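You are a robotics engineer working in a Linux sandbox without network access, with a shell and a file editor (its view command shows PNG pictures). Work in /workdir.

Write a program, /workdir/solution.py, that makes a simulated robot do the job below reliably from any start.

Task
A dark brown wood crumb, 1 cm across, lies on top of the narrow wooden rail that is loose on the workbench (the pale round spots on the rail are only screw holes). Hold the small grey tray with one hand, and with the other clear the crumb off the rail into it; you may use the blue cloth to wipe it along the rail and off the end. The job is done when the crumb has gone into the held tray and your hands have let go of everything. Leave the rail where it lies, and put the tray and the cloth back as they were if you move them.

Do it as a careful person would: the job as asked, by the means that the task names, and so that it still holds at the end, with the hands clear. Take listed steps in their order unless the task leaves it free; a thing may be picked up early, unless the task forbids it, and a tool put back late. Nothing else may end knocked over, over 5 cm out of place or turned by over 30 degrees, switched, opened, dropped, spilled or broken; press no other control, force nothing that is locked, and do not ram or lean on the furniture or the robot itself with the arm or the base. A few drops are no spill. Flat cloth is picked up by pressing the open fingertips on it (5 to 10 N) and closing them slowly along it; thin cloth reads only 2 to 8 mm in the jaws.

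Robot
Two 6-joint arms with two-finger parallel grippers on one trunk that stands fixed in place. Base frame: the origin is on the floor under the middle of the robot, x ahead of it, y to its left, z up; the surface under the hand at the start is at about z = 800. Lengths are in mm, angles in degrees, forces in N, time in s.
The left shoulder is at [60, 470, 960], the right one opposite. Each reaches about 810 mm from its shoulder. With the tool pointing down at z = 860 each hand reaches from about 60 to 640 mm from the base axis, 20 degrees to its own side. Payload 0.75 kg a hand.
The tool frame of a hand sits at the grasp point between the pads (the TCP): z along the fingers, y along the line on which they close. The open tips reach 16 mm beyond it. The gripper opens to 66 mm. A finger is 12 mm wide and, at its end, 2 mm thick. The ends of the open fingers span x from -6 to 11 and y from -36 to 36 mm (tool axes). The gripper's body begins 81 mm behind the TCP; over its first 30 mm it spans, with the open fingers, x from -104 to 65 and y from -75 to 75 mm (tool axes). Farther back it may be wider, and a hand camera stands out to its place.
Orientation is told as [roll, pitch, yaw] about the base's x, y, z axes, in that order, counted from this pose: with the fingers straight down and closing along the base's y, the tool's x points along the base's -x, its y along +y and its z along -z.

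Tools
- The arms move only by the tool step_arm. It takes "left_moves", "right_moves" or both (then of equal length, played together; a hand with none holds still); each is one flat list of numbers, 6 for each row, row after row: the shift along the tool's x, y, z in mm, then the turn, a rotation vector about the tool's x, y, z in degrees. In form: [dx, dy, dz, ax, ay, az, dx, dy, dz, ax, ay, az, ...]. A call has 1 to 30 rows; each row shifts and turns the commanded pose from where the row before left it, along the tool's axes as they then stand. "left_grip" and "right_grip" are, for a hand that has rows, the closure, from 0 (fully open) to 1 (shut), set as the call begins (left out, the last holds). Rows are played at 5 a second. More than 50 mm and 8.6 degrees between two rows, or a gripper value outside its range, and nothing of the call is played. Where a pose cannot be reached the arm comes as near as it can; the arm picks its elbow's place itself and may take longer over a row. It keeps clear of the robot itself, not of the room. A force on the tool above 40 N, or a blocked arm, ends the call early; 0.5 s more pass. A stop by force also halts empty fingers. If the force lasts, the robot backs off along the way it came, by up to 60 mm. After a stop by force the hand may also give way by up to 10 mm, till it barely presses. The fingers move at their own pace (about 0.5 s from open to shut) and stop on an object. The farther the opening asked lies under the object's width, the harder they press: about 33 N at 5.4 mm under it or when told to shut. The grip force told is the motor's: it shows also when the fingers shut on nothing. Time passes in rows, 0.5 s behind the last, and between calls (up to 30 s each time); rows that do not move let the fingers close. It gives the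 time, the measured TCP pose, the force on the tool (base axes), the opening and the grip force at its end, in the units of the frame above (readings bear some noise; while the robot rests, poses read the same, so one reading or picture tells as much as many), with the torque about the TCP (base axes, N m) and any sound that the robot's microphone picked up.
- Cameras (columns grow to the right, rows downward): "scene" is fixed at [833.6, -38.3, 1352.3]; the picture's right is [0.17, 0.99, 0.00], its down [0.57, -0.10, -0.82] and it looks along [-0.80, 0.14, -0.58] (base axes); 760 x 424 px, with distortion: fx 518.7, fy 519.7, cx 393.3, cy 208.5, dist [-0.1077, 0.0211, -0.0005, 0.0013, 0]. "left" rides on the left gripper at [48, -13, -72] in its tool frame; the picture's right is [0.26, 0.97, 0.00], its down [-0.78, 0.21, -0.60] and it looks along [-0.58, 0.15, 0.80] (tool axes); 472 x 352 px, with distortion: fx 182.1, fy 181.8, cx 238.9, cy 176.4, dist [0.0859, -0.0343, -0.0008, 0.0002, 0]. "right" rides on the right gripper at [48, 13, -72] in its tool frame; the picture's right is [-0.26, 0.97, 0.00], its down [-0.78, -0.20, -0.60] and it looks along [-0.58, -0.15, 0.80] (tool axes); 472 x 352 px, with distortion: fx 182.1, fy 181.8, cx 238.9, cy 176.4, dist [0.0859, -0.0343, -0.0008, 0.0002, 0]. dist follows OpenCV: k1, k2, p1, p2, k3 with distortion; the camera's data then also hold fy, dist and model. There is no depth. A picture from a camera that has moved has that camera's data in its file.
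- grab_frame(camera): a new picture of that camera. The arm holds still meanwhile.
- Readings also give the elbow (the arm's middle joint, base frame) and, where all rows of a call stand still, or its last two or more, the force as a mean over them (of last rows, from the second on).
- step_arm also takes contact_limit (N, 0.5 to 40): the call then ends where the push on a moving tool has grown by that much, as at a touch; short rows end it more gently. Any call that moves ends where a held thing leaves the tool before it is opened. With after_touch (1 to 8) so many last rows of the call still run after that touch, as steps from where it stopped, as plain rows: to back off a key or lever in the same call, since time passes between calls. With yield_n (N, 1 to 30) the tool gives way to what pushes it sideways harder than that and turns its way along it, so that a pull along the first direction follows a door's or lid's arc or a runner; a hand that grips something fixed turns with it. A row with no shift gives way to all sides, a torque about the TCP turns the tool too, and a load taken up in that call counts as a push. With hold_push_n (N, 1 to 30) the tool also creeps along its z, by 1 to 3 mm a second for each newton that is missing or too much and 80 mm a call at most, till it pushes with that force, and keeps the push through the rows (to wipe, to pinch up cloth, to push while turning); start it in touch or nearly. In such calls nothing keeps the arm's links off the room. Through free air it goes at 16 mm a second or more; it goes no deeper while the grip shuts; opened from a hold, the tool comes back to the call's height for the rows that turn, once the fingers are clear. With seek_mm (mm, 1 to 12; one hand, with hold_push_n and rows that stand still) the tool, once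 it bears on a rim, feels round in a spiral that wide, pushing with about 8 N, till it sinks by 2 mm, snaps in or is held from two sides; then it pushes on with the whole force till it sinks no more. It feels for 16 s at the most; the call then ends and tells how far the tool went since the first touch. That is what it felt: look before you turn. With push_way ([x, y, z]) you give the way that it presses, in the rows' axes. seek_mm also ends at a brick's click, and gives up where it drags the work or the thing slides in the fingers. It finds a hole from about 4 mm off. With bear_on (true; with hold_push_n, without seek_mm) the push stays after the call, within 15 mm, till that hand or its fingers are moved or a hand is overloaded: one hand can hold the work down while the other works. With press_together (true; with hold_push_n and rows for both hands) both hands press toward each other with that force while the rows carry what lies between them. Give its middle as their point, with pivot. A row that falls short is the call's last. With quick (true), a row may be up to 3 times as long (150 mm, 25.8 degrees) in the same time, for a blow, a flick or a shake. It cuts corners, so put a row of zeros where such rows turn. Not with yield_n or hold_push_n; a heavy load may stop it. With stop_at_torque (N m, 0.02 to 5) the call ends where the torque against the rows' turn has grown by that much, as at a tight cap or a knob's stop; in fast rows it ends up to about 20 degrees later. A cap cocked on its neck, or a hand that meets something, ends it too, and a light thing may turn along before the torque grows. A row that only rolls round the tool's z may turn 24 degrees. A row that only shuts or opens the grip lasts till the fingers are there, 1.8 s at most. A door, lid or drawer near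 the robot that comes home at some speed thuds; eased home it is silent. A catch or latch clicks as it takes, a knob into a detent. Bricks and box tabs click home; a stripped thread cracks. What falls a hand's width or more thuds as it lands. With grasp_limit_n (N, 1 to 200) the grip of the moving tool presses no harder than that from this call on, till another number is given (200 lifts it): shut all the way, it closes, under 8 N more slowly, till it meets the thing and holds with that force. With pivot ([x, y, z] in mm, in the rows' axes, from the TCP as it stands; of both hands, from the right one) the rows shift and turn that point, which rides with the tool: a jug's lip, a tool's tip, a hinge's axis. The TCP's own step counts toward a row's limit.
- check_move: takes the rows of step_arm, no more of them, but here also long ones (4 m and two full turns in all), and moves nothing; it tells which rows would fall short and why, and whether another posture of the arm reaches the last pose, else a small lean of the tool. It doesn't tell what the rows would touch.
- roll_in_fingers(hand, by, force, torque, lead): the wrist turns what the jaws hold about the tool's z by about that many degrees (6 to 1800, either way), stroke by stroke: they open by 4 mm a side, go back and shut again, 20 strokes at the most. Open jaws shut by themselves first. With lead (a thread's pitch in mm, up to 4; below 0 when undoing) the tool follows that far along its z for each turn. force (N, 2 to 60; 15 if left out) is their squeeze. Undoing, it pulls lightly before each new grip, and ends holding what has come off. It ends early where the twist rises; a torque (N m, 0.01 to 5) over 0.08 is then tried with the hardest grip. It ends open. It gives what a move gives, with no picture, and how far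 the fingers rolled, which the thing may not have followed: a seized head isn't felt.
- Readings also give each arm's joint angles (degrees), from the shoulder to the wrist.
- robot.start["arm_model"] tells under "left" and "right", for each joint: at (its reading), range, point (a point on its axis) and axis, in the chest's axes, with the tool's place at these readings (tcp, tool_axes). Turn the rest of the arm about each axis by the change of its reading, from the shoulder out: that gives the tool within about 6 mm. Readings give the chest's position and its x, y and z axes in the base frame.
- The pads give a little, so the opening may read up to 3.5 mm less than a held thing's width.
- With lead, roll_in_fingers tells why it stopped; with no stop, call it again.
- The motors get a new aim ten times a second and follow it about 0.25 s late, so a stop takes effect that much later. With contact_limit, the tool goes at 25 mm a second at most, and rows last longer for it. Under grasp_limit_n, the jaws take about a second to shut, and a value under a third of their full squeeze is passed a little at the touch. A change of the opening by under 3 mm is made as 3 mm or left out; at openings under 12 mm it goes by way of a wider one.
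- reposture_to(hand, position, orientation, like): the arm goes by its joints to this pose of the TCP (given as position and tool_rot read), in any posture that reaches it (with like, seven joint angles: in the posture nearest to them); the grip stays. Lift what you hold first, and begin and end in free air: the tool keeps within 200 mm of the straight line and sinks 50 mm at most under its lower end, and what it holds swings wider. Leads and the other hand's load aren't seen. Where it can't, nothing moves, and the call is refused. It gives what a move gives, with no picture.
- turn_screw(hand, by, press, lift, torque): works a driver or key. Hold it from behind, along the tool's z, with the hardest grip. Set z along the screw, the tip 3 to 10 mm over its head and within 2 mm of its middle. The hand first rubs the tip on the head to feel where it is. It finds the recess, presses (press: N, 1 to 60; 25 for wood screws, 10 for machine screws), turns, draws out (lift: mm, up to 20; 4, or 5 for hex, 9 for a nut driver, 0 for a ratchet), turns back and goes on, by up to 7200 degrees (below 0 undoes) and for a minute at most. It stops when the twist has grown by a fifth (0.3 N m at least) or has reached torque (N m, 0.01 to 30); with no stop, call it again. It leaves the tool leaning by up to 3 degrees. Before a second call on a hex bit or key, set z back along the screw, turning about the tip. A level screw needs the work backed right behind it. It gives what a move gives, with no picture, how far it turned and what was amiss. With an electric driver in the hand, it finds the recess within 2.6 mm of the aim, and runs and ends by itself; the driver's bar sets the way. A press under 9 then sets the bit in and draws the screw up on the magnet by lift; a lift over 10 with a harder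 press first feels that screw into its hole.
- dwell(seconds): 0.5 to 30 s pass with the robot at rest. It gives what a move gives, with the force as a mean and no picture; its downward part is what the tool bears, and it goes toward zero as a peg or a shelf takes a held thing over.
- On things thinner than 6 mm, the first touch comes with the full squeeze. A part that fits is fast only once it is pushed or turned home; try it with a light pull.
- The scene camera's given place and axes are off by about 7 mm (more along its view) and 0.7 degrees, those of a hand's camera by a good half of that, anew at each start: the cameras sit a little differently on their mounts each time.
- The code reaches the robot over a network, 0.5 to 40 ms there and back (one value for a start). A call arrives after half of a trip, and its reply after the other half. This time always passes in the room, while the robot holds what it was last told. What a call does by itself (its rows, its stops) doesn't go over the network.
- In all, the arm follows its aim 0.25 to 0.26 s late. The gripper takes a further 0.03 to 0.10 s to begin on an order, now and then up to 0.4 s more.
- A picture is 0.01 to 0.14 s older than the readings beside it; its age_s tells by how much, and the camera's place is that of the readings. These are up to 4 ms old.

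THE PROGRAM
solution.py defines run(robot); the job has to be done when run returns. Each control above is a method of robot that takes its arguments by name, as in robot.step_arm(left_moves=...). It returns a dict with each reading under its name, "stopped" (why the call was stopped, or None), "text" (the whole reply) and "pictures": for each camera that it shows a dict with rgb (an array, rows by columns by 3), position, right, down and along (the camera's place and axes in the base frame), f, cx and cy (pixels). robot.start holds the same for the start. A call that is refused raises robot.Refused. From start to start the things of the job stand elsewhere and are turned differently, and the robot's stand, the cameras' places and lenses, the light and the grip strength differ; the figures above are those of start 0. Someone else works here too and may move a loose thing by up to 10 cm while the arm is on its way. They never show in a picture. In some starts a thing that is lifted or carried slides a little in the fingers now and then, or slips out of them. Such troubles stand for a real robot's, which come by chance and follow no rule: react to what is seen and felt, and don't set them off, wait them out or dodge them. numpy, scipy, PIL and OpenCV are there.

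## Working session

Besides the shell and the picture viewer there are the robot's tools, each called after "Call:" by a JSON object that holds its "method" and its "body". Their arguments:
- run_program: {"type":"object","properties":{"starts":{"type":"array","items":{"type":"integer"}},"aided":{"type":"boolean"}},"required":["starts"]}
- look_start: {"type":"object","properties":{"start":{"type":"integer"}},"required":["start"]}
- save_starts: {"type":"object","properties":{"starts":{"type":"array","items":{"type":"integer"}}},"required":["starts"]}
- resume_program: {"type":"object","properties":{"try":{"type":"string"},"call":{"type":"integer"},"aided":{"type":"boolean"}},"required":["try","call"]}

Start 0 reads:
t: 0.0
left_position: [357.5, 216.6, 1057.3]
left_tool_rot: [0.4, 0.6, -0.1]
left_ft_force: [0.7, -0.1, -0.4]
left_moment: [-0.04, -0.02, 0.0]
left_gripper_width: 66.0
left_gripper_force: 0.1
left_joint angles: [40.4, 6.6, 0.0, 82.3, 0.1, 91.9, 40.3]
left_elbow: [131.0, 409.2, 1251.0]
right_position: [333.9, -117.0, 1017.6]
right_tool_rot: [-0.5, 0.4, 0.0]
right_ft_force: [-0.5, 0.8, 0.1]
right_moment: [0.05, 0.01, 0.01]
right_gripper_width: 66.0
right_gripper_force: 0.1
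right_joint angles: [52.2, 18.0, 0.0, 73.8, 0.1, 88.9, 52.1]
right_elbow: [152.0, -352.0, 1227.1]
chest position: [-0.0, 0.1, 960.1]
chest axes: [[1.0, 0.0, 0.0], [0.0, 1.0, 0.0], [0.0, 0.0, 1.0]]
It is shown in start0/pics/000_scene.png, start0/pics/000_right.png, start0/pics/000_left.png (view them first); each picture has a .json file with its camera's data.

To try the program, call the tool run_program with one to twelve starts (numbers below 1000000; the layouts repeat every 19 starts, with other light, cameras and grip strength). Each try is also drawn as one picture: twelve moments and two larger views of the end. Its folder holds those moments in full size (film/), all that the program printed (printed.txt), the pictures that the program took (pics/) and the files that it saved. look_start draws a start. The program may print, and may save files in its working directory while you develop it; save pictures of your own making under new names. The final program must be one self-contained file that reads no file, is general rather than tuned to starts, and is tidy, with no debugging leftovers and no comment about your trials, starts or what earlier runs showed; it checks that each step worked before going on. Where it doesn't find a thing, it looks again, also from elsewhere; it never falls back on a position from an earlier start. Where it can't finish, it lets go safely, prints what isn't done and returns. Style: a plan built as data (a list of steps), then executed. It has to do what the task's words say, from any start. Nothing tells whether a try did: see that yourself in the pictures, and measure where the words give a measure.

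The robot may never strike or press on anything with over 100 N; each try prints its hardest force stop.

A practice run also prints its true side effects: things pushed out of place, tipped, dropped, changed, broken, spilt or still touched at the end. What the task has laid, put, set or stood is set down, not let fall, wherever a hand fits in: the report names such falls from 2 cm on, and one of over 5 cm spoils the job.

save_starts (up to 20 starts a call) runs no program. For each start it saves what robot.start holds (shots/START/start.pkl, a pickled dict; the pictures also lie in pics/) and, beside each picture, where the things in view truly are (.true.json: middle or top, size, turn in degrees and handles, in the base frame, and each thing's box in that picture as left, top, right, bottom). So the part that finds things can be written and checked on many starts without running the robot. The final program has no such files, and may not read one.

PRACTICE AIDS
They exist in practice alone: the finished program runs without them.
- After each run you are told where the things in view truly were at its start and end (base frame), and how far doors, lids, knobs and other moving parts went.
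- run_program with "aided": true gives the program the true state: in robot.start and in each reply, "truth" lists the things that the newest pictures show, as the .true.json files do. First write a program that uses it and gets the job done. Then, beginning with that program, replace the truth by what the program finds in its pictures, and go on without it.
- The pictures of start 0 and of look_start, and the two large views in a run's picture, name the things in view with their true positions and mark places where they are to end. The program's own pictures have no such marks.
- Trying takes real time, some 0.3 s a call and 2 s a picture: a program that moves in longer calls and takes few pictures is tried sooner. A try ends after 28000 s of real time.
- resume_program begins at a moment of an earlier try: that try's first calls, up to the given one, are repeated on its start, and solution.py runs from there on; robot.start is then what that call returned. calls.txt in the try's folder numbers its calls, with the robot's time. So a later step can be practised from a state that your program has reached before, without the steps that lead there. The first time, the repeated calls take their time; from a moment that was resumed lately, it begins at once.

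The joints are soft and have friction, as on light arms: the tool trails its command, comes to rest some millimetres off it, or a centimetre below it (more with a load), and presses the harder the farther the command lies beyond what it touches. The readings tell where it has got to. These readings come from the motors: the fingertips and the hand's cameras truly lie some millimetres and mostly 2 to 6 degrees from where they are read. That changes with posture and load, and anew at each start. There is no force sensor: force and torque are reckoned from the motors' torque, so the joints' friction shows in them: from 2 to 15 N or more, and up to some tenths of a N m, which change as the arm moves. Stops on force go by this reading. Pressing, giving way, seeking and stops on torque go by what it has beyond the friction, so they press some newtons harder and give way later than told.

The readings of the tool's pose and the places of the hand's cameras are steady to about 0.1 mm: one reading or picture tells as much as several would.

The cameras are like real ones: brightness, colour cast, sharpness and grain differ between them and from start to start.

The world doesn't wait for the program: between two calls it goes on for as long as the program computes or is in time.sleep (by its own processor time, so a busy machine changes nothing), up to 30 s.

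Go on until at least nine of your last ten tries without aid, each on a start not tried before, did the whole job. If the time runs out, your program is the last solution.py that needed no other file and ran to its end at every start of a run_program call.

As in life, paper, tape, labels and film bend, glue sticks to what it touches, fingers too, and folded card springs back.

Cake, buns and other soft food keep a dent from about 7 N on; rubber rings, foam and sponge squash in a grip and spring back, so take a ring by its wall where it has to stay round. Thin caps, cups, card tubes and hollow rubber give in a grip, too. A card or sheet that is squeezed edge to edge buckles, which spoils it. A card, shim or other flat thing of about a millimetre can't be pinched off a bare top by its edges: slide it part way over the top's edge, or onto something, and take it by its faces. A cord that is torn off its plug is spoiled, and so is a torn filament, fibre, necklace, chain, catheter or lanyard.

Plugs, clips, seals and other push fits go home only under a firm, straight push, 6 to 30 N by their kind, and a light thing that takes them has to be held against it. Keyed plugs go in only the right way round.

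```bash
cd /workdir; ls -laR . | head -50; cat start0/pics/*.json; nproc; python3 -c "import cv2, scipy, numpy; print(cv2.__version__, scipy.__version__, numpy.__version__)"; pip list 2>/dev/null
```

```text
.:
total 16
drwxr-xr-x  4 agent agent 4096 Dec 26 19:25 .
drwxr-xr-x 22 root  root  4096 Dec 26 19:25 ..
drwxr-xr-x  2 agent agent 4096 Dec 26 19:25 pics
drwxr-xr-x  3 agent agent 4096 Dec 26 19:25 start0

./pics:
total 8
drwxr-xr-x 2 agent agent 4096 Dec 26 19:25 .
drwxr-xr-x 4 agent agent 4096 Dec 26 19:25 ..

./start0:
total 12
drwxr-xr-x 3 agent agent 4096 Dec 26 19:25 .
drwxr-xr-x 4 agent agent 4096 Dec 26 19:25 ..
drwxr-xr-x 2 agent agent 4096 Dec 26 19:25 pics

./start0/pics:
total 808
drwxr-xr-x 2 agent agent   4096 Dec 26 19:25 .
drwxr-xr-x 3 agent agent   4096 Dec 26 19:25 ..
-rw-r--r-- 1 agent agent    274 Jan  1  1970 000_left.json
-rw-r--r-- 1 agent agent 216616 Jan  1  1970 000_left.png
-rw-r--r-- 1 agent agent    278 Jan  1  1970 000_right.json
-rw-r--r-- 1 agent agent 229212 Jan  1  1970 000_right.png
-rw-r--r-- 1 agent agent    273 Jan  1  1970 000_scene.json
-rw-r--r-- 1 agent agent 358035 Jan  1  1970 000_scene.png
{"position": [309.4, 203.1, 1129.9], "right": [-0.2551, 0.9669, 0.0098], "down": [0.782, 0.2003, 0.5902], "along": [0.5687, 0.1581, -0.8072], "f": 182.1, "cx": 238.9, "cy": 176.4, "fy": 181.8, "dist": [0.0859, -0.0343, -0.0008, 0.0002, 0], "model": "radial", "age_s": 0.046}{"position": [286.5, -103.6, 1089.6], "right": [0.2549, 0.9668, -0.0119], "down": [0.7807, -0.1985, 0.5925], "along": [0.5705, -0.1604, -0.8055], "f": 182.1, "cx": 238.9, "cy": 176.4, "fy": 181.8, "dist": [0.0859, -0.0343, -0.0008, 0.0002, 0], "model": "radial", "age_s": 0.057}{"position": [833.6, -38.3, 1352.3], "right": [0.169, 0.9856, 0.0], "down": [0.5705, -0.0978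, -0.8154], "along": [-0.8037, 0.1378, -0.5788], "f": 518.7, "cx": 393.3, "cy": 208.5, "fy": 519.7, "dist": [-0.1077, 0.0211, -0.0005, 0.0013, 0], "model": "radial", "age_s": 0.106}2
4.12.0 1.16.1 2.3.5
```

View /workdir/start0/pics/000_scene.png

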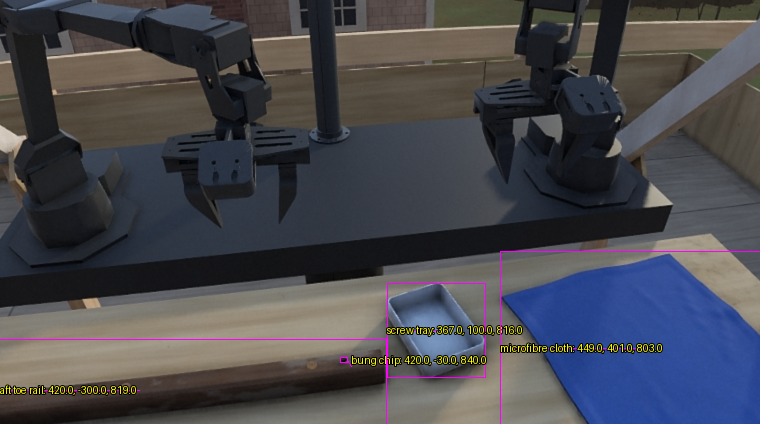

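View /workdir/start0/pics/000_right.png

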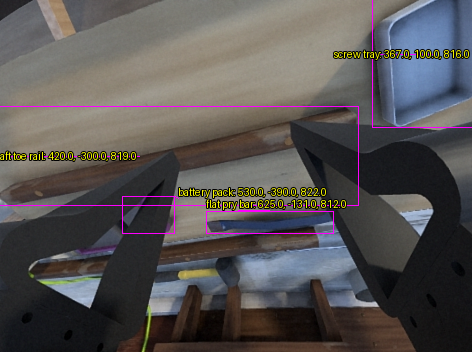

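View /workdir/start0/pics/000_left.png

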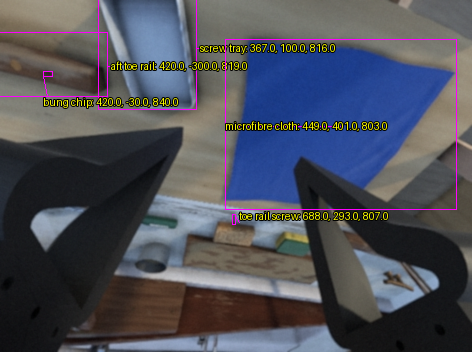

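Call:
{"method": "save_starts", "body": {"starts": [0,1,2,3,4,5,6,7,8,9,10,11,12,13,14,15,16,17,18,19]}}

```text
shots/0: start.pkl, pics/000_scene.true.json, pics/000_right.true.json, pics/000_left.true.json
shots/1: start.pkl, pics/000_scene.true.json, pics/000_right.true.json, pics/000_left.true.json
shots/2: start.pkl, pics/000_scene.true.json, pics/000_right.true.json, pics/000_left.true.json
shots/3: start.pkl, pics/000_scene.true.json, pics/000_right.true.json, pics/000_left.true.json
shots/4: start.pkl, pics/000_scene.true.json, pics/000_right.true.json, pics/000_left.true.json
shots/5: start.pkl, pics/000_scene.true.json, pics/000_right.true.json, pics/000_left.true.json
shots/6: start.pkl, pics/000_scene.true.json, pics/000_right.true.json, pics/000_left.true.json
shots/7: start.pkl, pics/000_scene.true.json, pics/000_right.true.json, pics/000_left.true.json
shots/8: start.pkl, pics/000_scene.true.json, pics/000_right.true.json, pics/000_left.true.json
shots/9: start.pkl, pics/000_scene.true.json, pics/000_right.true.json, pics/000_left.true.json
shots/10: start.pkl, pics/000_scene.true.json, pics/000_right.true.json, pics/000_left.true.json
shots/11: start.pkl, pics/000_scene.true.json, pics/000_right.true.json, pics/000_left.true.json
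shots/12: start.pkl, pics/000_scene.true.json, pics/000_right.true.json, pics/000_left.true.json
shots/13: start.pkl, pics/000_scene.true.json, pics/000_right.true.json, pics/000_left.true.json
shots/14: start.pkl, pics/000_scene.true.json, pics/000_right.true.json, pics/000_left.true.json
shots/15: start.pkl, pics/000_scene.true.json, pics/000_right.true.json, pics/000_left.true.json
shots/16: start.pkl, pics/000_scene.true.json, pics/000_right.true.json, pics/000_left.true.json
shots/17: start.pkl, pics/000_scene.true.json, pics/000_right.true.json, pics/000_left.true.json
shots/18: start.pkl, pics/000_scene.true.json, pics/000_right.true.json, pics/000_left.true.json
shots/19: start.pkl, pics/000_scene.true.json, pics/000_right.true.json, pics/000_left.true.json
```

```bash
cd /workdir; ls shots/0 shots/0/pics; cat shots/0/pics/*.true.json; python3 -c "
import pickle
d=pickle.load(open('shots/0/start.pkl','rb'))
for k,v in d.items():
    if k=='pictures':
        for c,p in v.items(): print(c,{a:(b.shape if hasattr(b,'shape') else b) for a,b in p.items()})
    else: print(k,repr(v))
"
```

```text
shots/0:
pics
start.pkl

shots/0/pics:
000_left.json
000_left.png
000_left.true.json
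000_right.json
000_right.png
000_right.true.json
000_scene.json
000_scene.png
000_scene.true.json
{"time_s": 0.0, "things": [{"name": "screw tray", "centre": [367.0, 100.0, 816.0], "size": [130.0, 90.0, 32.0], "yaw": -166.0, "tilt": 0, "foot_top_z": [800.0, 832.0], "box": [98, -12, 196, 109]}, {"name": "bung chip", "centre": [420.0, -30.0, 840.0], "size": [9.0, 6.0, 5.0], "yaw": 90.0, "tilt": 0, "foot_top_z": [838.0, 843.0], "box": [43, 71, 52, 76]}, {"name": "aft toe rail", "centre": [420.0, -300.0, 819.0], "size": [641.0, 32.0, 38.0], "yaw": 90.0, "tilt": 0, "foot_top_z": [800.0, 838.0], "box": [-20, 32, 107, 96]}, {"name": "microfibre cloth", "centre": [449.0, 401.0, 803.0], "corners": [[273.0, 540.0, 804.0], [315.0, 220.0, 803.0], [636.0, 256.0, 804.0], [593.0, 577.0, 803.0]], "top_z": 805.0, "own_corners": [[636.0, 256.0, 804.0], [593.0, 577.0, 803.0], [273.0, 540.0, 804.0], [315.0, 220.0, 803.0]], "lies_open": 1.0, "box": [225, 39, 456, 209]}, {"name": "flat pry bar", "centre": [625.0, -131.0, 812.0], "size": [298.0, 40.0, 24.0], "yaw": 90.0, "tilt": 0, "foot_top_z": [800.0, 824.0]}, {"name": "battery pack", "centre": [530.0, -390.0, 822.0], "size": [114.0, 76.0, 44.0], "yaw": 180.0, "tilt": 180, "foot_top_z": [800.0, 844.0]}, {"name": "toe rail screw", "centre": [688.0, 293.0, 807.0], "size": [10.0, 10.0, 48.0], "yaw": 90.0, "tilt": 0, "foot_top_z": [783.0, 830.0], "box": [232, 214, 235, 224]}]}{"time_s": 0.0, "things": [{"name": "screw tray", "centre": [367.0, 100.0, 816.0], "size": [130.0, 90.0, 32.0], "yaw": -166.0, "tilt": 0, "foot_top_z": [800.0, 832.0], "box": [372, -20, 492, 127]}, {"name": "bung chip", "centre": [420.0, -30.0, 840.0], "size": [9.0, 6.0, 5.0], "yaw": 90.0, "tilt": 0, "foot_top_z": [838.0, 843.0]}, {"name": "aft toe rail", "centre": [420.0,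 -300.0, 819.0], "size": [641.0, 32.0, 38.0], "yaw": 90.0, "tilt": 0, "foot_top_z": [800.0, 838.0], "box": [-2, 106, 358, 205]}, {"name": "microfibre cloth", "centre": [449.0, 401.0, 803.0], "corners": [[273.0, 540.0, 804.0], [315.0, 220.0, 803.0], [636.0, 256.0, 804.0], [593.0, 577.0, 803.0]], "top_z": 805.0, "own_corners": [[636.0, 256.0, 804.0], [593.0, 577.0, 803.0], [273.0, 540.0, 804.0], [315.0, 220.0, 803.0]], "lies_open": 1.0}, {"name": "flat pry bar", "centre": [625.0, -131.0, 812.0], "size": [298.0, 40.0, 24.0], "yaw": 90.0, "tilt": 0, "foot_top_z": [800.0, 824.0], "box": [206, 211, 333, 233]}, {"name": "battery pack", "centre": [530.0, -390.0, 822.0], "size": [114.0, 76.0, 44.0], "yaw": 180.0, "tilt": 180, "foot_top_z": [800.0, 844.0], "box": [122, 196, 174, 233]}, {"name": "toe rail screw", "centre": [688.0, 293.0, 807.0], "size": [10.0, 10.0, 48.0], "yaw": 90.0, "tilt": 0, "foot_top_z": [783.0, 830.0]}]}{"time_s": 0.0, "things": [{"name": "screw tray", "centre": [367.0, 100.0, 816.0], "size": [130.0, 90.0, 32.0], "yaw": -166.0, "tilt": 0, "foot_top_z": [800.0, 832.0], "box": [387, 283, 485, 377]}, {"name": "bung chip", "centre": [420.0, -30.0, 840.0], "size": [9.0, 6.0, 5.0], "yaw": 90.0, "tilt": 0, "foot_top_z": [838.0, 843.0], "box": [340, 357, 347, 362]}, {"name": "aft toe rail", "centre": [420.0, -300.0, 819.0], "size": [641.0, 32.0, 38.0], "yaw": 90.0, "tilt": 0, "foot_top_z": [800.0, 838.0], "box": [-4, 339, 386, 441]}, {"name": "microfibre cloth", "centre": [449.0, 401.0, 803.0], "corners": [[273.0, 540.0, 804.0], [315.0, 220.0, 803.0], [636.0, 256.0, 804.0], [593.0, 577.0, 803.0]], "top_z": 805.0, "own_corners": [[636.0, 256.0, 804.0], [593.0, 577.0, 803.0], [273.0, 540.0, 804.0], [315.0, 220.0, 803.0]], "lies_open": 1.0, "box": [500, 251, 796, 441]},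 {"name": "flat pry bar", "centre": [625.0, -131.0, 812.0], "size": [298.0, 40.0, 24.0], "yaw": 90.0, "tilt": 0, "foot_top_z": [800.0, 824.0]}, {"name": "battery pack", "centre": [530.0, -390.0, 822.0], "size": [114.0, 76.0, 44.0], "yaw": 180.0, "tilt": 180, "foot_top_z": [800.0, 844.0]}, {"name": "toe rail screw", "centre": [688.0, 293.0, 807.0], "size": [10.0, 10.0, 48.0], "yaw": 90.0, "tilt": 0, "foot_top_z": [783.0, 830.0]}]}stopped None
text 't: 0.0\nleft_position: [357.5, 216.6, 1057.3]\nleft_tool_rot: [0.4, 0.6, -0.1]\nleft_ft_force: [0.7, -0.1, -0.4]\nleft_moment: [-0.04, -0.02, 0.0]\nleft_gripper_width: 66.0\nleft_gripper_force: 0.1\nleft_joint angles: [40.4, 6.6, 0.0, 82.3, 0.1, 91.9, 40.3]\nleft_elbow: [131.0, 409.2, 1251.0]\nright_position: [333.9, -117.0, 1017.6]\nright_tool_rot: [-0.5, 0.4, 0.0]\nright_ft_force: [-0.5, 0.8, 0.1]\nright_moment: [0.05, 0.01, 0.01]\nright_gripper_width: 66.0\nright_gripper_force: 0.1\nright_joint angles: [52.2, 18.0, 0.0, 73.8, 0.1, 88.9, 52.1]\nright_elbow: [152.0, -352.0, 1227.1]\nchest position: [-0.0, 0.1, 960.1]\nchest axes: [[1.0, 0.0, 0.0], [0.0, 1.0, 0.0], [0.0, 0.0, 1.0]]'
t 0.0
left_position [357.5, 216.6, 1057.3]
left_tool_rot [0.4, 0.6, -0.1]
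left_ft_force [0.7, -0.1, -0.4]
left_moment [-0.04, -0.02, 0.0]
left_gripper_width 66.0
left_gripper_force 0.1
left_joint angles [40.4, 6.6, 0.0, 82.3, 0.1, 91.9, 40.3]
left_elbow [131.0, 409.2, 1251.0]
right_position [333.9, -117.0, 1017.6]
right_tool_rot [-0.5, 0.4, 0.0]
right_ft_force [-0.5, 0.8, 0.1]
right_moment [0.05, 0.01, 0.01]
right_gripper_width 66.0
right_gripper_force 0.1
right_joint angles [52.2, 18.0, 0.0, 73.8, 0.1, 88.9, 52.1]
right_elbow [152.0, -352.0, 1227.1]
chest position [-0.0, 0.1, 960.1]
chest axes [[1.0, 0.0, 0.0], [0.0, 1.0, 0.0], [0.0, 0.0, 1.0]]
scene {'position': (3,), 'right': (3,), 'down': (3,), 'along': (3,), 'f': 518.7, 'cx': 393.3, 'cy': 208.5, 'fy': 519.7, 'dist': (5,), 'model': 'radial', 'age_s': 0.106, 'rgb': (424, 760, 3)}
right {'position': (3,), 'right': (3,), 'down': (3,), 'along': (3,), 'f': 182.1, 'cx': 238.9, 'cy': 176.4, 'fy': 181.8, 'dist': (5,), 'model': 'radial', 'age_s': 0.057, 'rgb': (352, 472, 3)}
left {'position': (3,), 'right': (3,), 'down': (3,), 'along': (3,), 'f': 182.1, 'cx': 238.9, 'cy': 176.4, 'fy': 181.8, 'dist': (5,), 'model': 'radial', 'age_s': 0.046, 'rgb': (352, 472, 3)}
arm_model {'left': {'at': [40.39, 6.56, 0.0, 82.33, 0.07, 91.88, 40.28], 'range': [[-175.0, 175.0], [-104.0, 70.0], [0.0, 0.0], [2.0, 178.0], [-175.0, 175.0], [-105.0, 126.0], [-175.0, 175.0]], 'point': [[60.0, 470.0, -48.0], [60.0, 470.0, 0.0], [60.0, 470.0, 0.0], [131.2, 409.5, 291.2], [283.5, 279.9, 295.1], [359.6, 215.1, 297.1], [358.5, 215.9, 192.3]], 'axis': [[0.0, 0.0, -1.0], [0.648, 0.7617, 0.0], [0.0, 0.0, 0.0], [0.648, 0.7617, 0.0], [-0.7615, 0.6479, -0.0194], [0.648, 0.7616, -0.0012], [0.011, -0.0078, 0.9999]], 'slides': [False, False, False, False, False, False, False], 'tcp': [357.5, 216.7, 97.3], 'tool_axes': [[-0.9999, 0.001,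 0.0102], [0.0011, 1.0, 0.0078], [-0.0102, 0.0078, -0.9999]]}, 'right': {'at': [52.15, 18.01, 0.0, 73.82, 0.06, 88.9, 52.06], 'range': [[-175.0, 175.0], [-104.0, 70.0], [0.0, 0.0], [2.0, 178.0], [-175.0, 175.0], [-105.0, 126.0], [-175.0, 175.0]], 'point': [[60.0, -470.0, -48.1], [60.0, -470.0, 0.0], [60.0, -470.0, 0.0], [151.7, -352.0, 266.9], [274.3, -194.2, 260.5], [335.6, -115.2, 257.3], [334.7, -116.2, 152.5]], 'axis': [[0.0, 0.0, 1.0], [-0.7896, 0.6136, 0.0], [0.0, 0.0, 0.0], [-0.7896, 0.6136, 0.0], [0.6133, 0.7892, -0.032], [-0.7896, 0.6136, 0.001], [-0.0086, -0.0095, -0.9999]], 'slides': [False, False, False, False, False, False, False], 'tcp': [334.0, -117.1, 57.6], 'tool_axes': [[-1.0, -0.0008, 0.0079], [-0.0009, 1.0, -0.0095], [-0.0078, -0.0095, -0.9999]]}}
```

```bash
cd /workdir; cat > summ.py <<'E'
import pickle, json, sys
import numpy as np
for s in map(int,sys.argv[1:]):
    d=pickle.load(open(f'shots/{s}/start.pkl','rb'))
    T={}
    for c in ['scene','left','right']:
        for t in json.load(open(f'shots/{s}/pics/000_{c}.true.json'))['things']: T[t['name']]=t
    print('==',s,'L',d['left_position'],d['left_tool_rot'],'R',d['right_position'],d['right_tool_rot'],'cam',d['pictures']['scene']['position'],d['pictures']['scene']['along'],d['pictures']['scene']['f'],'chest',d['chest position'])
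    for n,t in T.items():
        if 'corners' in t: print('   ',n,t['centre'],t['corners'])
        else: print('   ',n,t['centre'],t['size'],t['yaw'],t['tilt'],t['foot_top_z'])
E
python3 summ.py $(seq 0 19)
python3 -c "
from PIL import Image
for k in range(4):
    W=Image.new('RGB',(760+472*2,424*5))
    for i in range(5):
        s=k*5+i
        W.paste(Image.open(f'shots/{s}/pics/000_scene.png'),(0,424*i))
        W.paste(Image.open(f'shots/{s}/pics/000_right.png'),(760,424*i))
        W.paste(Image.open(f'shots/{s}/pics/000_left.png'),(760+472,424*i))
    W.save(f'/tmp/m{k}.png')
"
```

```text
== 0 L [357.5, 216.6, 1057.3] [0.4, 0.6, -0.1] R [333.9, -117.0, 1017.6] [-0.5, 0.4, 0.0] cam [ 833.6  -38.3 1352.3] [-0.8037  0.1378 -0.5788] 518.7 chest [-0.0, 0.1, 960.1]
    screw tray [367.0, 100.0, 816.0] [130.0, 90.0, 32.0] -166.0 0 [800.0, 832.0]
    bung chip [420.0, -30.0, 840.0] [9.0, 6.0, 5.0] 90.0 0 [838.0, 843.0]
    aft toe rail [420.0, -300.0, 819.0] [641.0, 32.0, 38.0] 90.0 0 [800.0, 838.0]
    microfibre cloth [449.0, 401.0, 803.0] [[273.0, 540.0, 804.0], [315.0, 220.0, 803.0], [636.0, 256.0, 804.0], [593.0, 577.0, 803.0]]
    flat pry bar [625.0, -131.0, 812.0] [298.0, 40.0, 24.0] 90.0 0 [800.0, 824.0]
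    battery pack [530.0, -390.0, 822.0] [114.0, 76.0, 44.0] 180.0 180 [800.0, 844.0]
    toe rail screw [688.0, 293.0, 807.0] [10.0, 10.0, 48.0] 90.0 0 [783.0, 830.0]
== 1 L [296.1, 193.6, 1117.1] [0.4, 0.4, -0.1] R [350.2, -53.6, 1017.0] [-0.6, 0.3, 0.0] cam [ 841.1  134.9 1409.7] [-0.7507 -0.0876 -0.6548] 516.9 chest [0.1, 0.1, 960.1]
    screw tray [410.0, 134.0, 816.0] [130.0, 90.0, 32.0] 152.0 0 [800.0, 832.0]
    bung chip [420.0, -30.0, 840.0] [9.0, 6.0, 5.0] 90.0 0 [838.0, 843.0]
    aft toe rail [420.0, -300.0, 819.0] [641.0, 32.0, 38.0] 90.0 0 [800.0, 838.0]
    flat pry bar [625.0, -131.0, 812.0] [298.0, 40.0, 24.0] 90.0 0 [800.0, 824.0]
    microfibre cloth [449.0, 401.0, 803.0] [[272.0, 540.0, 804.0], [315.0, 220.0, 803.0], [636.0, 256.0, 804.0], [593.0, 577.0, 803.0]]Traceback (most recent call last):
  File "/workdir/summ.py", line 11, in <module>
    else: print('   ',n,t['centre'],t['size'],t['yaw'],t['tilt'],t['foot_top_z'])
                                    ~^^^^^^^^
KeyError: 'size'
```

View /tmp/m0.png

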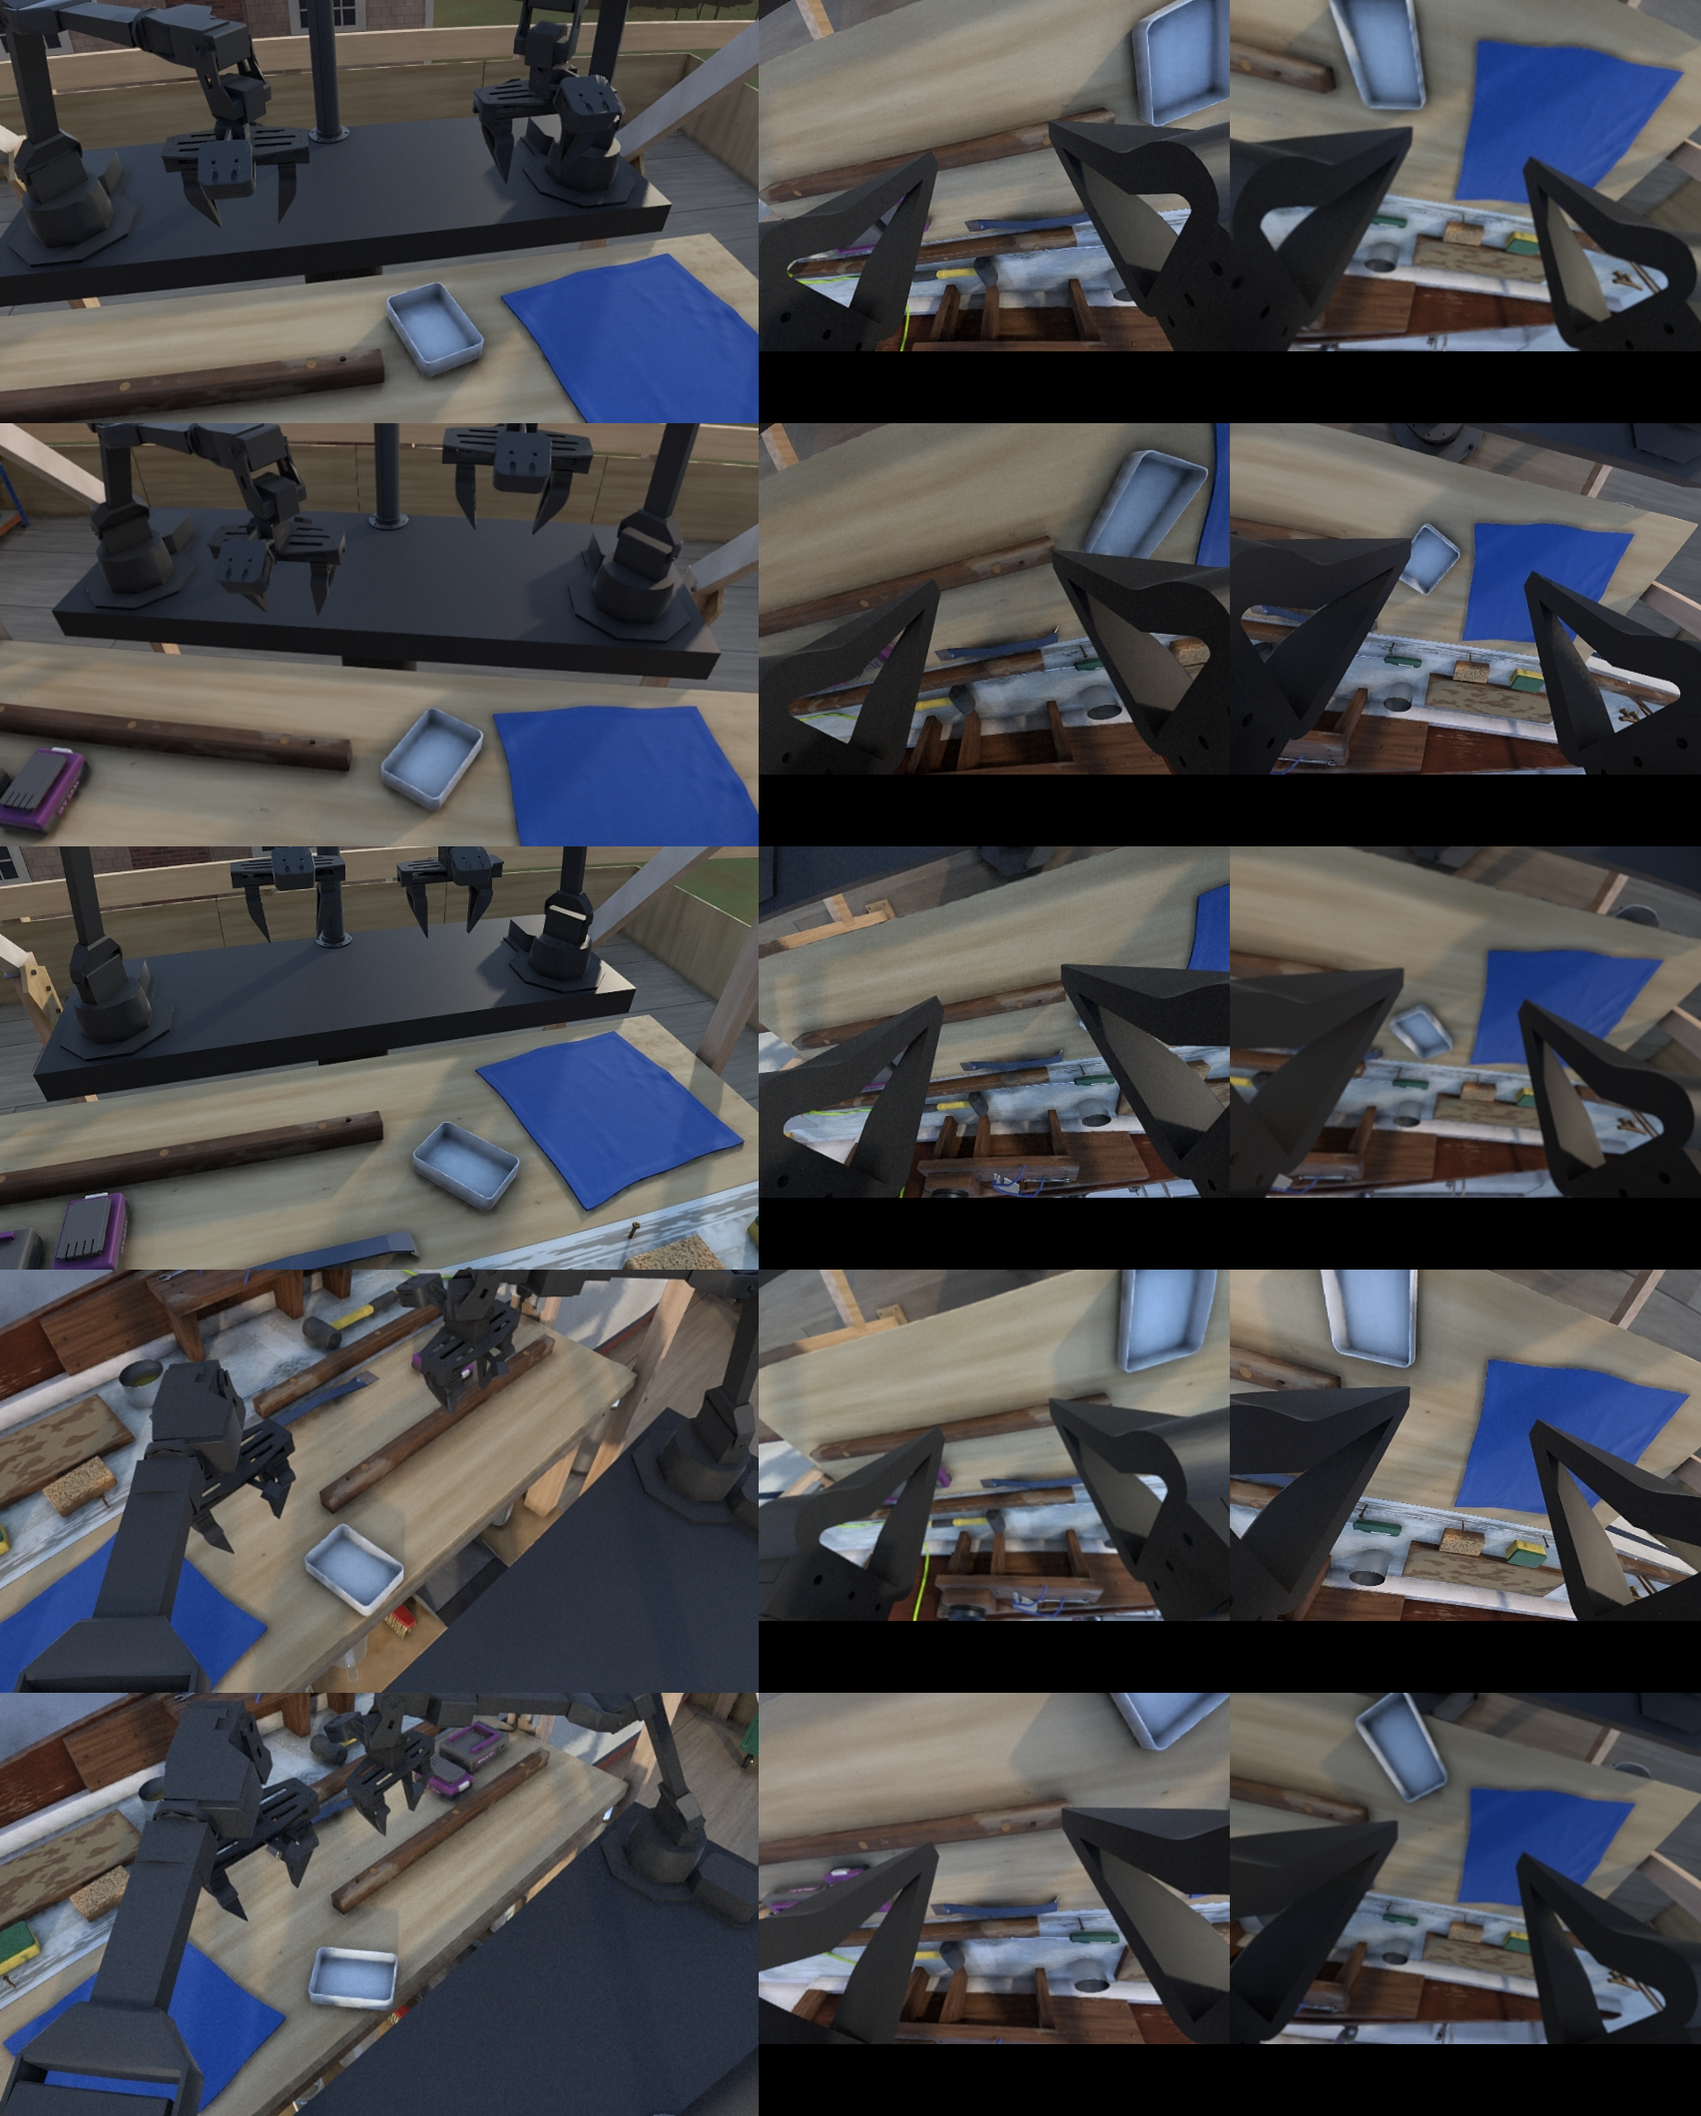

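```bash
cd /workdir; cat > summ.py <<'E'
import pickle, json, sys
import numpy as np
for s in map(int,sys.argv[1:]):
    d=pickle.load(open(f'shots/{s}/start.pkl','rb'))
    T={}
    for c in ['scene','left','right']:
        for t in json.load(open(f'shots/{s}/pics/000_{c}.true.json'))['things']: T[t['name']]=t
    print('==',s,'L',d['left_position'],'R',d['right_position'],'cam',d['pictures']['scene']['position'],d['pictures']['scene']['along'],d['pictures']['scene']['f'],d['pictures']['left']['f'],'chest',d['chest position'])
    print('    ', '; '.join(f"{n} {t.get('centre')} {t.get('yaw','')}" for n,t in T.items() if n in ('screw tray','bung chip','aft toe rail','microfibre cloth','flat pry bar','battery pack')))
E
python3 summ.py $(seq 0 19); cat shots/*/pics/*.true.json | grep -o '"name": "[^"]*"' | sort | uniq -c
```

```text
== 0 L [357.5, 216.6, 1057.3] R [333.9, -117.0, 1017.6] cam [ 833.6  -38.3 1352.3] [-0.8037  0.1378 -0.5788] 518.7 182.1 chest [-0.0, 0.1, 960.1]
     screw tray [367.0, 100.0, 816.0] -166.0; bung chip [420.0, -30.0, 840.0] 90.0; aft toe rail [420.0, -300.0, 819.0] 90.0; microfibre cloth [449.0, 401.0, 803.0] ; flat pry bar [625.0, -131.0, 812.0] 90.0; battery pack [530.0, -390.0, 822.0] 180.0
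== 1 L [296.1, 193.6, 1117.1] R [350.2, -53.6, 1017.0] cam [ 841.1  134.9 1409.7] [-0.7507 -0.0876 -0.6548] 516.9 182.1 chest [0.1, 0.1, 960.1]
     screw tray [410.0, 134.0, 816.0] 152.0; bung chip [420.0, -30.0, 840.0] 90.0; aft toe rail [420.0, -300.0, 819.0] 90.0; flat pry bar [625.0, -131.0, 812.0] 90.0; microfibre cloth [449.0, 401.0, 803.0] ; battery pack [530.0, -390.0, 822.0] -180.0
== 2 L [266.4, 116.0, 1066.3] R [264.3, -119.5, 1081.8] cam [ 960.  -150.6 1378.5] [-0.7652  0.1988 -0.6124] 512.1 182.1 chest [0.1, -0.0, 960.2]
     screw tray [526.0, 69.0, 816.0] -142.0; aft toe rail [420.0, -350.0, 819.0] 90.0; microfibre cloth [449.0, 351.0, 803.0] 
== 3 L [375.9, 184.0, 1018.0] R [326.7, -135.0, 1055.3] cam [  -6.4  331.2 1534.7] [ 0.4617 -0.449  -0.765 ] 540.0 182.1 chest [0.0, -0.1, 960.1]
     screw tray [345.0, 69.0, 816.0] 6.0; bung chip [470.0, -30.0, 840.0] 90.0; aft toe rail [470.0, -300.0, 819.0] 90.0; microfibre cloth [499.0, 401.0, 803.0] ; flat pry bar [675.0, -131.0, 812.0] 90.0; battery pack [580.0, -390.0, 822.0] 180.0
== 4 L [283.9, 212.7, 1116.9] R [350.0, -55.5, 1017.0] cam [ -82.4  374.8 1545.1] [ 0.4582 -0.46   -0.7606] 540.0 182.1 chest [0.1, -0.1, 960.0]
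     screw tray [286.0, 102.0, 816.0] 39.0; bung chip [420.0, -30.0, 840.0] 90.0; aft toe rail [420.0, -300.0, 819.0] 90.0; flat pry bar [625.0, -131.0, 812.0] 90.0; microfibre cloth [449.0, 401.0, 803.0] ; battery pack [530.0, -390.0, 822.0] -180.0
== 5 L [376.1, 182.8, 1017.4] R [319.6, -152.5, 1038.4] cam [ -69.   320.7 1513.4] [ 0.5083 -0.4431 -0.7385] 540.0 182.1 chest [-0.0, -0.1, 960.0]
     screw tray [312.0, 17.0, 816.0] 24.0; bung chip [420.0, -30.0, 840.0] 90.0; aft toe rail [420.0, -300.0, 819.0] 90.0; microfibre cloth [449.0, 401.0, 803.0] ; flat pry bar [625.0, -131.0, 812.0] 90.0; battery pack [530.0, -390.0, 822.0] 180.0
== 6 L [357.0, 219.5, 1069.6] R [343.6, -84.1, 1016.7] cam [ 849.2  272.3 1498.8] [-0.6056 -0.2527 -0.7546] 534.4 182.1 chest [-0.1, -0.0, 960.1]
     screw tray [567.0, 106.0, 816.0] -83.0; bung chip [470.0, -30.0, 840.0] 90.0; aft toe rail [470.0, -300.0, 819.0] 90.0; microfibre cloth [499.0, 401.0, 803.0] ; flat pry bar [675.0, -131.0, 812.0] 90.0; battery pack [580.0, -390.0, 822.0] 180.0
== 7 L [304.5, 181.9, 1102.2] R [346.6, -71.4, 1016.8] cam [ 733.4  -50.1 1480.2] [-0.6356  0.1985 -0.7461] 514.5 182.1 chest [-0.1, 0.2, 959.9]
     screw tray [381.0, 132.0, 816.0] -49.0; bung chip [420.0, -30.0, 840.0] 90.0; aft toe rail [420.0, -300.0, 819.0] 90.0; flat pry bar [625.0, -131.0, 812.0] 90.0; microfibre cloth [449.0, 401.0, 803.0] ; battery pack [530.0, -390.0, 822.0] 180.0
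== 8 L [310.3, 171.1, 1097.8] R [280.7, -70.7, 1047.3] cam [ 732.3 -227.5 1434.6] [-0.6048  0.4055 -0.6854] 540.0 182.1 chest [-0.0, 0.2, 959.9]
     screw tray [430.0, 104.0, 816.0] -93.0; bung chip [420.0, -30.0, 840.0] 90.0; aft toe rail [420.0, -300.0, 819.0] 90.0; microfibre cloth [449.0, 401.0, 803.0] ; flat pry bar [625.0, -131.0, 812.0] 90.0
== 9 L [262.4, 124.2, 1086.3] R [278.1, -82.0, 1063.0] cam [ 833.1 -144.  1399.7] [-0.749   0.2104 -0.6283] 495.9 182.1 chest [-0.0, -0.1, 959.9]
     screw tray [364.0, 63.0, 816.0] -53.0; bung chip [470.0, -80.0, 840.0] 90.0; aft toe rail [470.0, -350.0, 819.0] 90.0; microfibre cloth [499.0, 351.0, 803.0] 
== 10 L [301.3, 186.8, 1131.4] R [278.4, -80.4, 1061.4] cam [ 991.1 -513.9 1609.5] [-0.5985  0.5255 -0.6047] 540.0 182.1 chest [-0.1, -0.0, 960.2]
     screw tray [504.0, 97.0, 816.0] 3.0; aft toe rail [470.0, -300.0, 819.0] 90.0; microfibre cloth [499.0, 401.0, 803.0] 
== 11 L [306.4, 177.5, 1080.4] R [345.5, -76.6, 1016.8] cam [ 771.6    8.3 1428.1] [-0.7437  0.0658 -0.6653] 498.7 182.1 chest [-0.1, -0.2, 959.9]
     screw tray [309.0, 93.0, 816.0] -43.0; bung chip [420.0, -30.0, 840.0] 90.0; aft toe rail [420.0, -300.0, 819.0] 90.0; flat pry bar [625.0, -131.0, 812.0] 90.0; microfibre cloth [449.0, 401.0, 803.0] ; battery pack [530.0, -390.0, 822.0] 180.0
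== 12 L [349.0, 229.8, 1075.6] R [286.3, -46.6, 1052.3] cam [-175.2  331.1 1485.1] [ 0.6267 -0.3653 -0.6883] 540.0 182.1 chest [0.0, -0.0, 959.9]
     screw tray [305.0, 153.0, 816.0] -162.0; bung chip [420.0, -30.0, 840.0] 90.0; microfibre cloth [449.0, 401.0, 803.0] ; aft toe rail [420.0, -300.0, 819.0] 90.0; flat pry bar [625.0, -131.0, 812.0] 90.0
== 13 L [350.6, 272.0, 1107.0] R [347.4, -68.3, 1040.0] cam [ 871.1  416.9 1460.1] [-0.6164 -0.3891 -0.6846] 540.0 182.1 chest [-0.1, 0.0, 959.9]
     screw tray [565.0, 155.0, 816.0] -156.0; bung chip [470.0, -30.0, 840.0] 90.0; aft toe rail [470.0, -300.0, 819.0] 90.0; microfibre cloth [499.0, 401.0, 803.0] ; flat pry bar [675.0, -131.0, 812.0] 90.0
== 14 L [339.7, 244.6, 1098.2] R [283.2, -63.1, 1077.4] cam [ 841.1  466.1 1378.7] [-0.6309 -0.5185 -0.5772] 540.0 182.1 chest [-0.1, 0.1, 960.0]
     screw tray [511.0, 113.0, 816.0] 44.0; bung chip [420.0, -30.0, 840.0] 90.0; microfibre cloth [449.0, 401.0, 803.0] ; aft toe rail [420.0, -300.0, 819.0] 90.0; flat pry bar [625.0, -131.0, 812.0] 90.0
== 15 L [347.1, 234.7, 1086.8] R [338.8, -101.7, 1017.2] cam [-255.7  426.8 1326.1] [ 0.7288 -0.5002 -0.4677] 540.0 182.1 chest [-0.0, -0.2, 960.0]
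     screw tray [328.0, 136.0, 816.0] -102.0; bung chip [420.0, -80.0, 840.0] 90.0; microfibre cloth [449.0, 350.0, 803.0] ; aft toe rail [420.0, -350.0, 819.0] 90.0; flat pry bar [625.0, -181.0, 812.0] 90.0; battery pack [530.0, -440.0, 822.0] 180.0
== 16 L [301.0, 186.1, 1092.0] R [272.9, -98.4, 1078.2] cam [ 778.1 -236.8 1337.6] [-0.7291  0.3988 -0.5562] 533.5 182.1 chest [0.1, -0.2, 960.1]
     screw tray [368.0, 105.0, 816.0] -19.0; bung chip [420.0, -30.0, 840.0] 90.0; aft toe rail [420.0, -300.0, 819.0] 90.0; microfibre cloth [449.0, 401.0, 803.0] ; flat pry bar [625.0, -131.0, 812.0] 90.0
== 17 L [281.9, 215.4, 1120.7] R [337.5, -106.2, 1047.1] cam [  13.7 -377.3 1499.5] [ 0.3466  0.6492 -0.6771] 540.0 182.1 chest [0.1, 0.1, 959.9]
     screw tray [323.0, 132.0, 816.0] 24.0; bung chip [420.0, -80.0, 840.0] 90.0; aft toe rail [420.0, -350.0, 819.0] 90.0; flat pry bar [625.0, -181.0, 812.0] 90.0; microfibre cloth [449.0, 350.0, 803.0] ; battery pack [530.0, -440.0, 822.0] 180.0
== 18 L [364.8, 204.5, 1017.8] R [333.5, -119.3, 1017.5] cam [ 789.6  223.6 1455.7] [-0.6653 -0.337  -0.6661] 540.0 182.1 chest [-0.1, 0.1, 960.2]
     screw tray [365.0, 78.0, 816.0] -129.0; bung chip [470.0, -80.0, 840.0] 90.0; microfibre cloth [499.0, 351.0, 803.0] ; aft toe rail [470.0, -350.0, 819.0] 90.0; flat pry bar [675.0, -181.0, 812.0] 90.0; battery pack [580.0, -440.0, 822.0] 180.0
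== 19 L [316.8, 159.2, 1059.6] R [282.0, -67.7, 1070.4] cam [1149.3   60.9 1517.4] [-0.8409 -0.0182 -0.5408] 540.0 182.1 chest [-0.0, -0.0, 960.0]
     screw tray [367.0, 100.0, 816.0] -166.0; bung chip [420.0, -30.0, 840.0] 90.0; aft toe rail [420.0, -300.0, 819.0] 90.0; microfibre cloth [449.0, 401.0, 803.0] ; flat pry bar [625.0, -131.0, 812.0] 90.0
     60 "name": "aft toe rail"
     33 "name": "battery pack"
     54 "name": "bung chip"
     51 "name": "flat pry bar"
      3 "name": "long screwdriver"
     60 "name": "microfibre cloth"
     60 "name": "screw tray"
     27 "name": "spare pack release button"
     39 "name": "toe rail screw"
```

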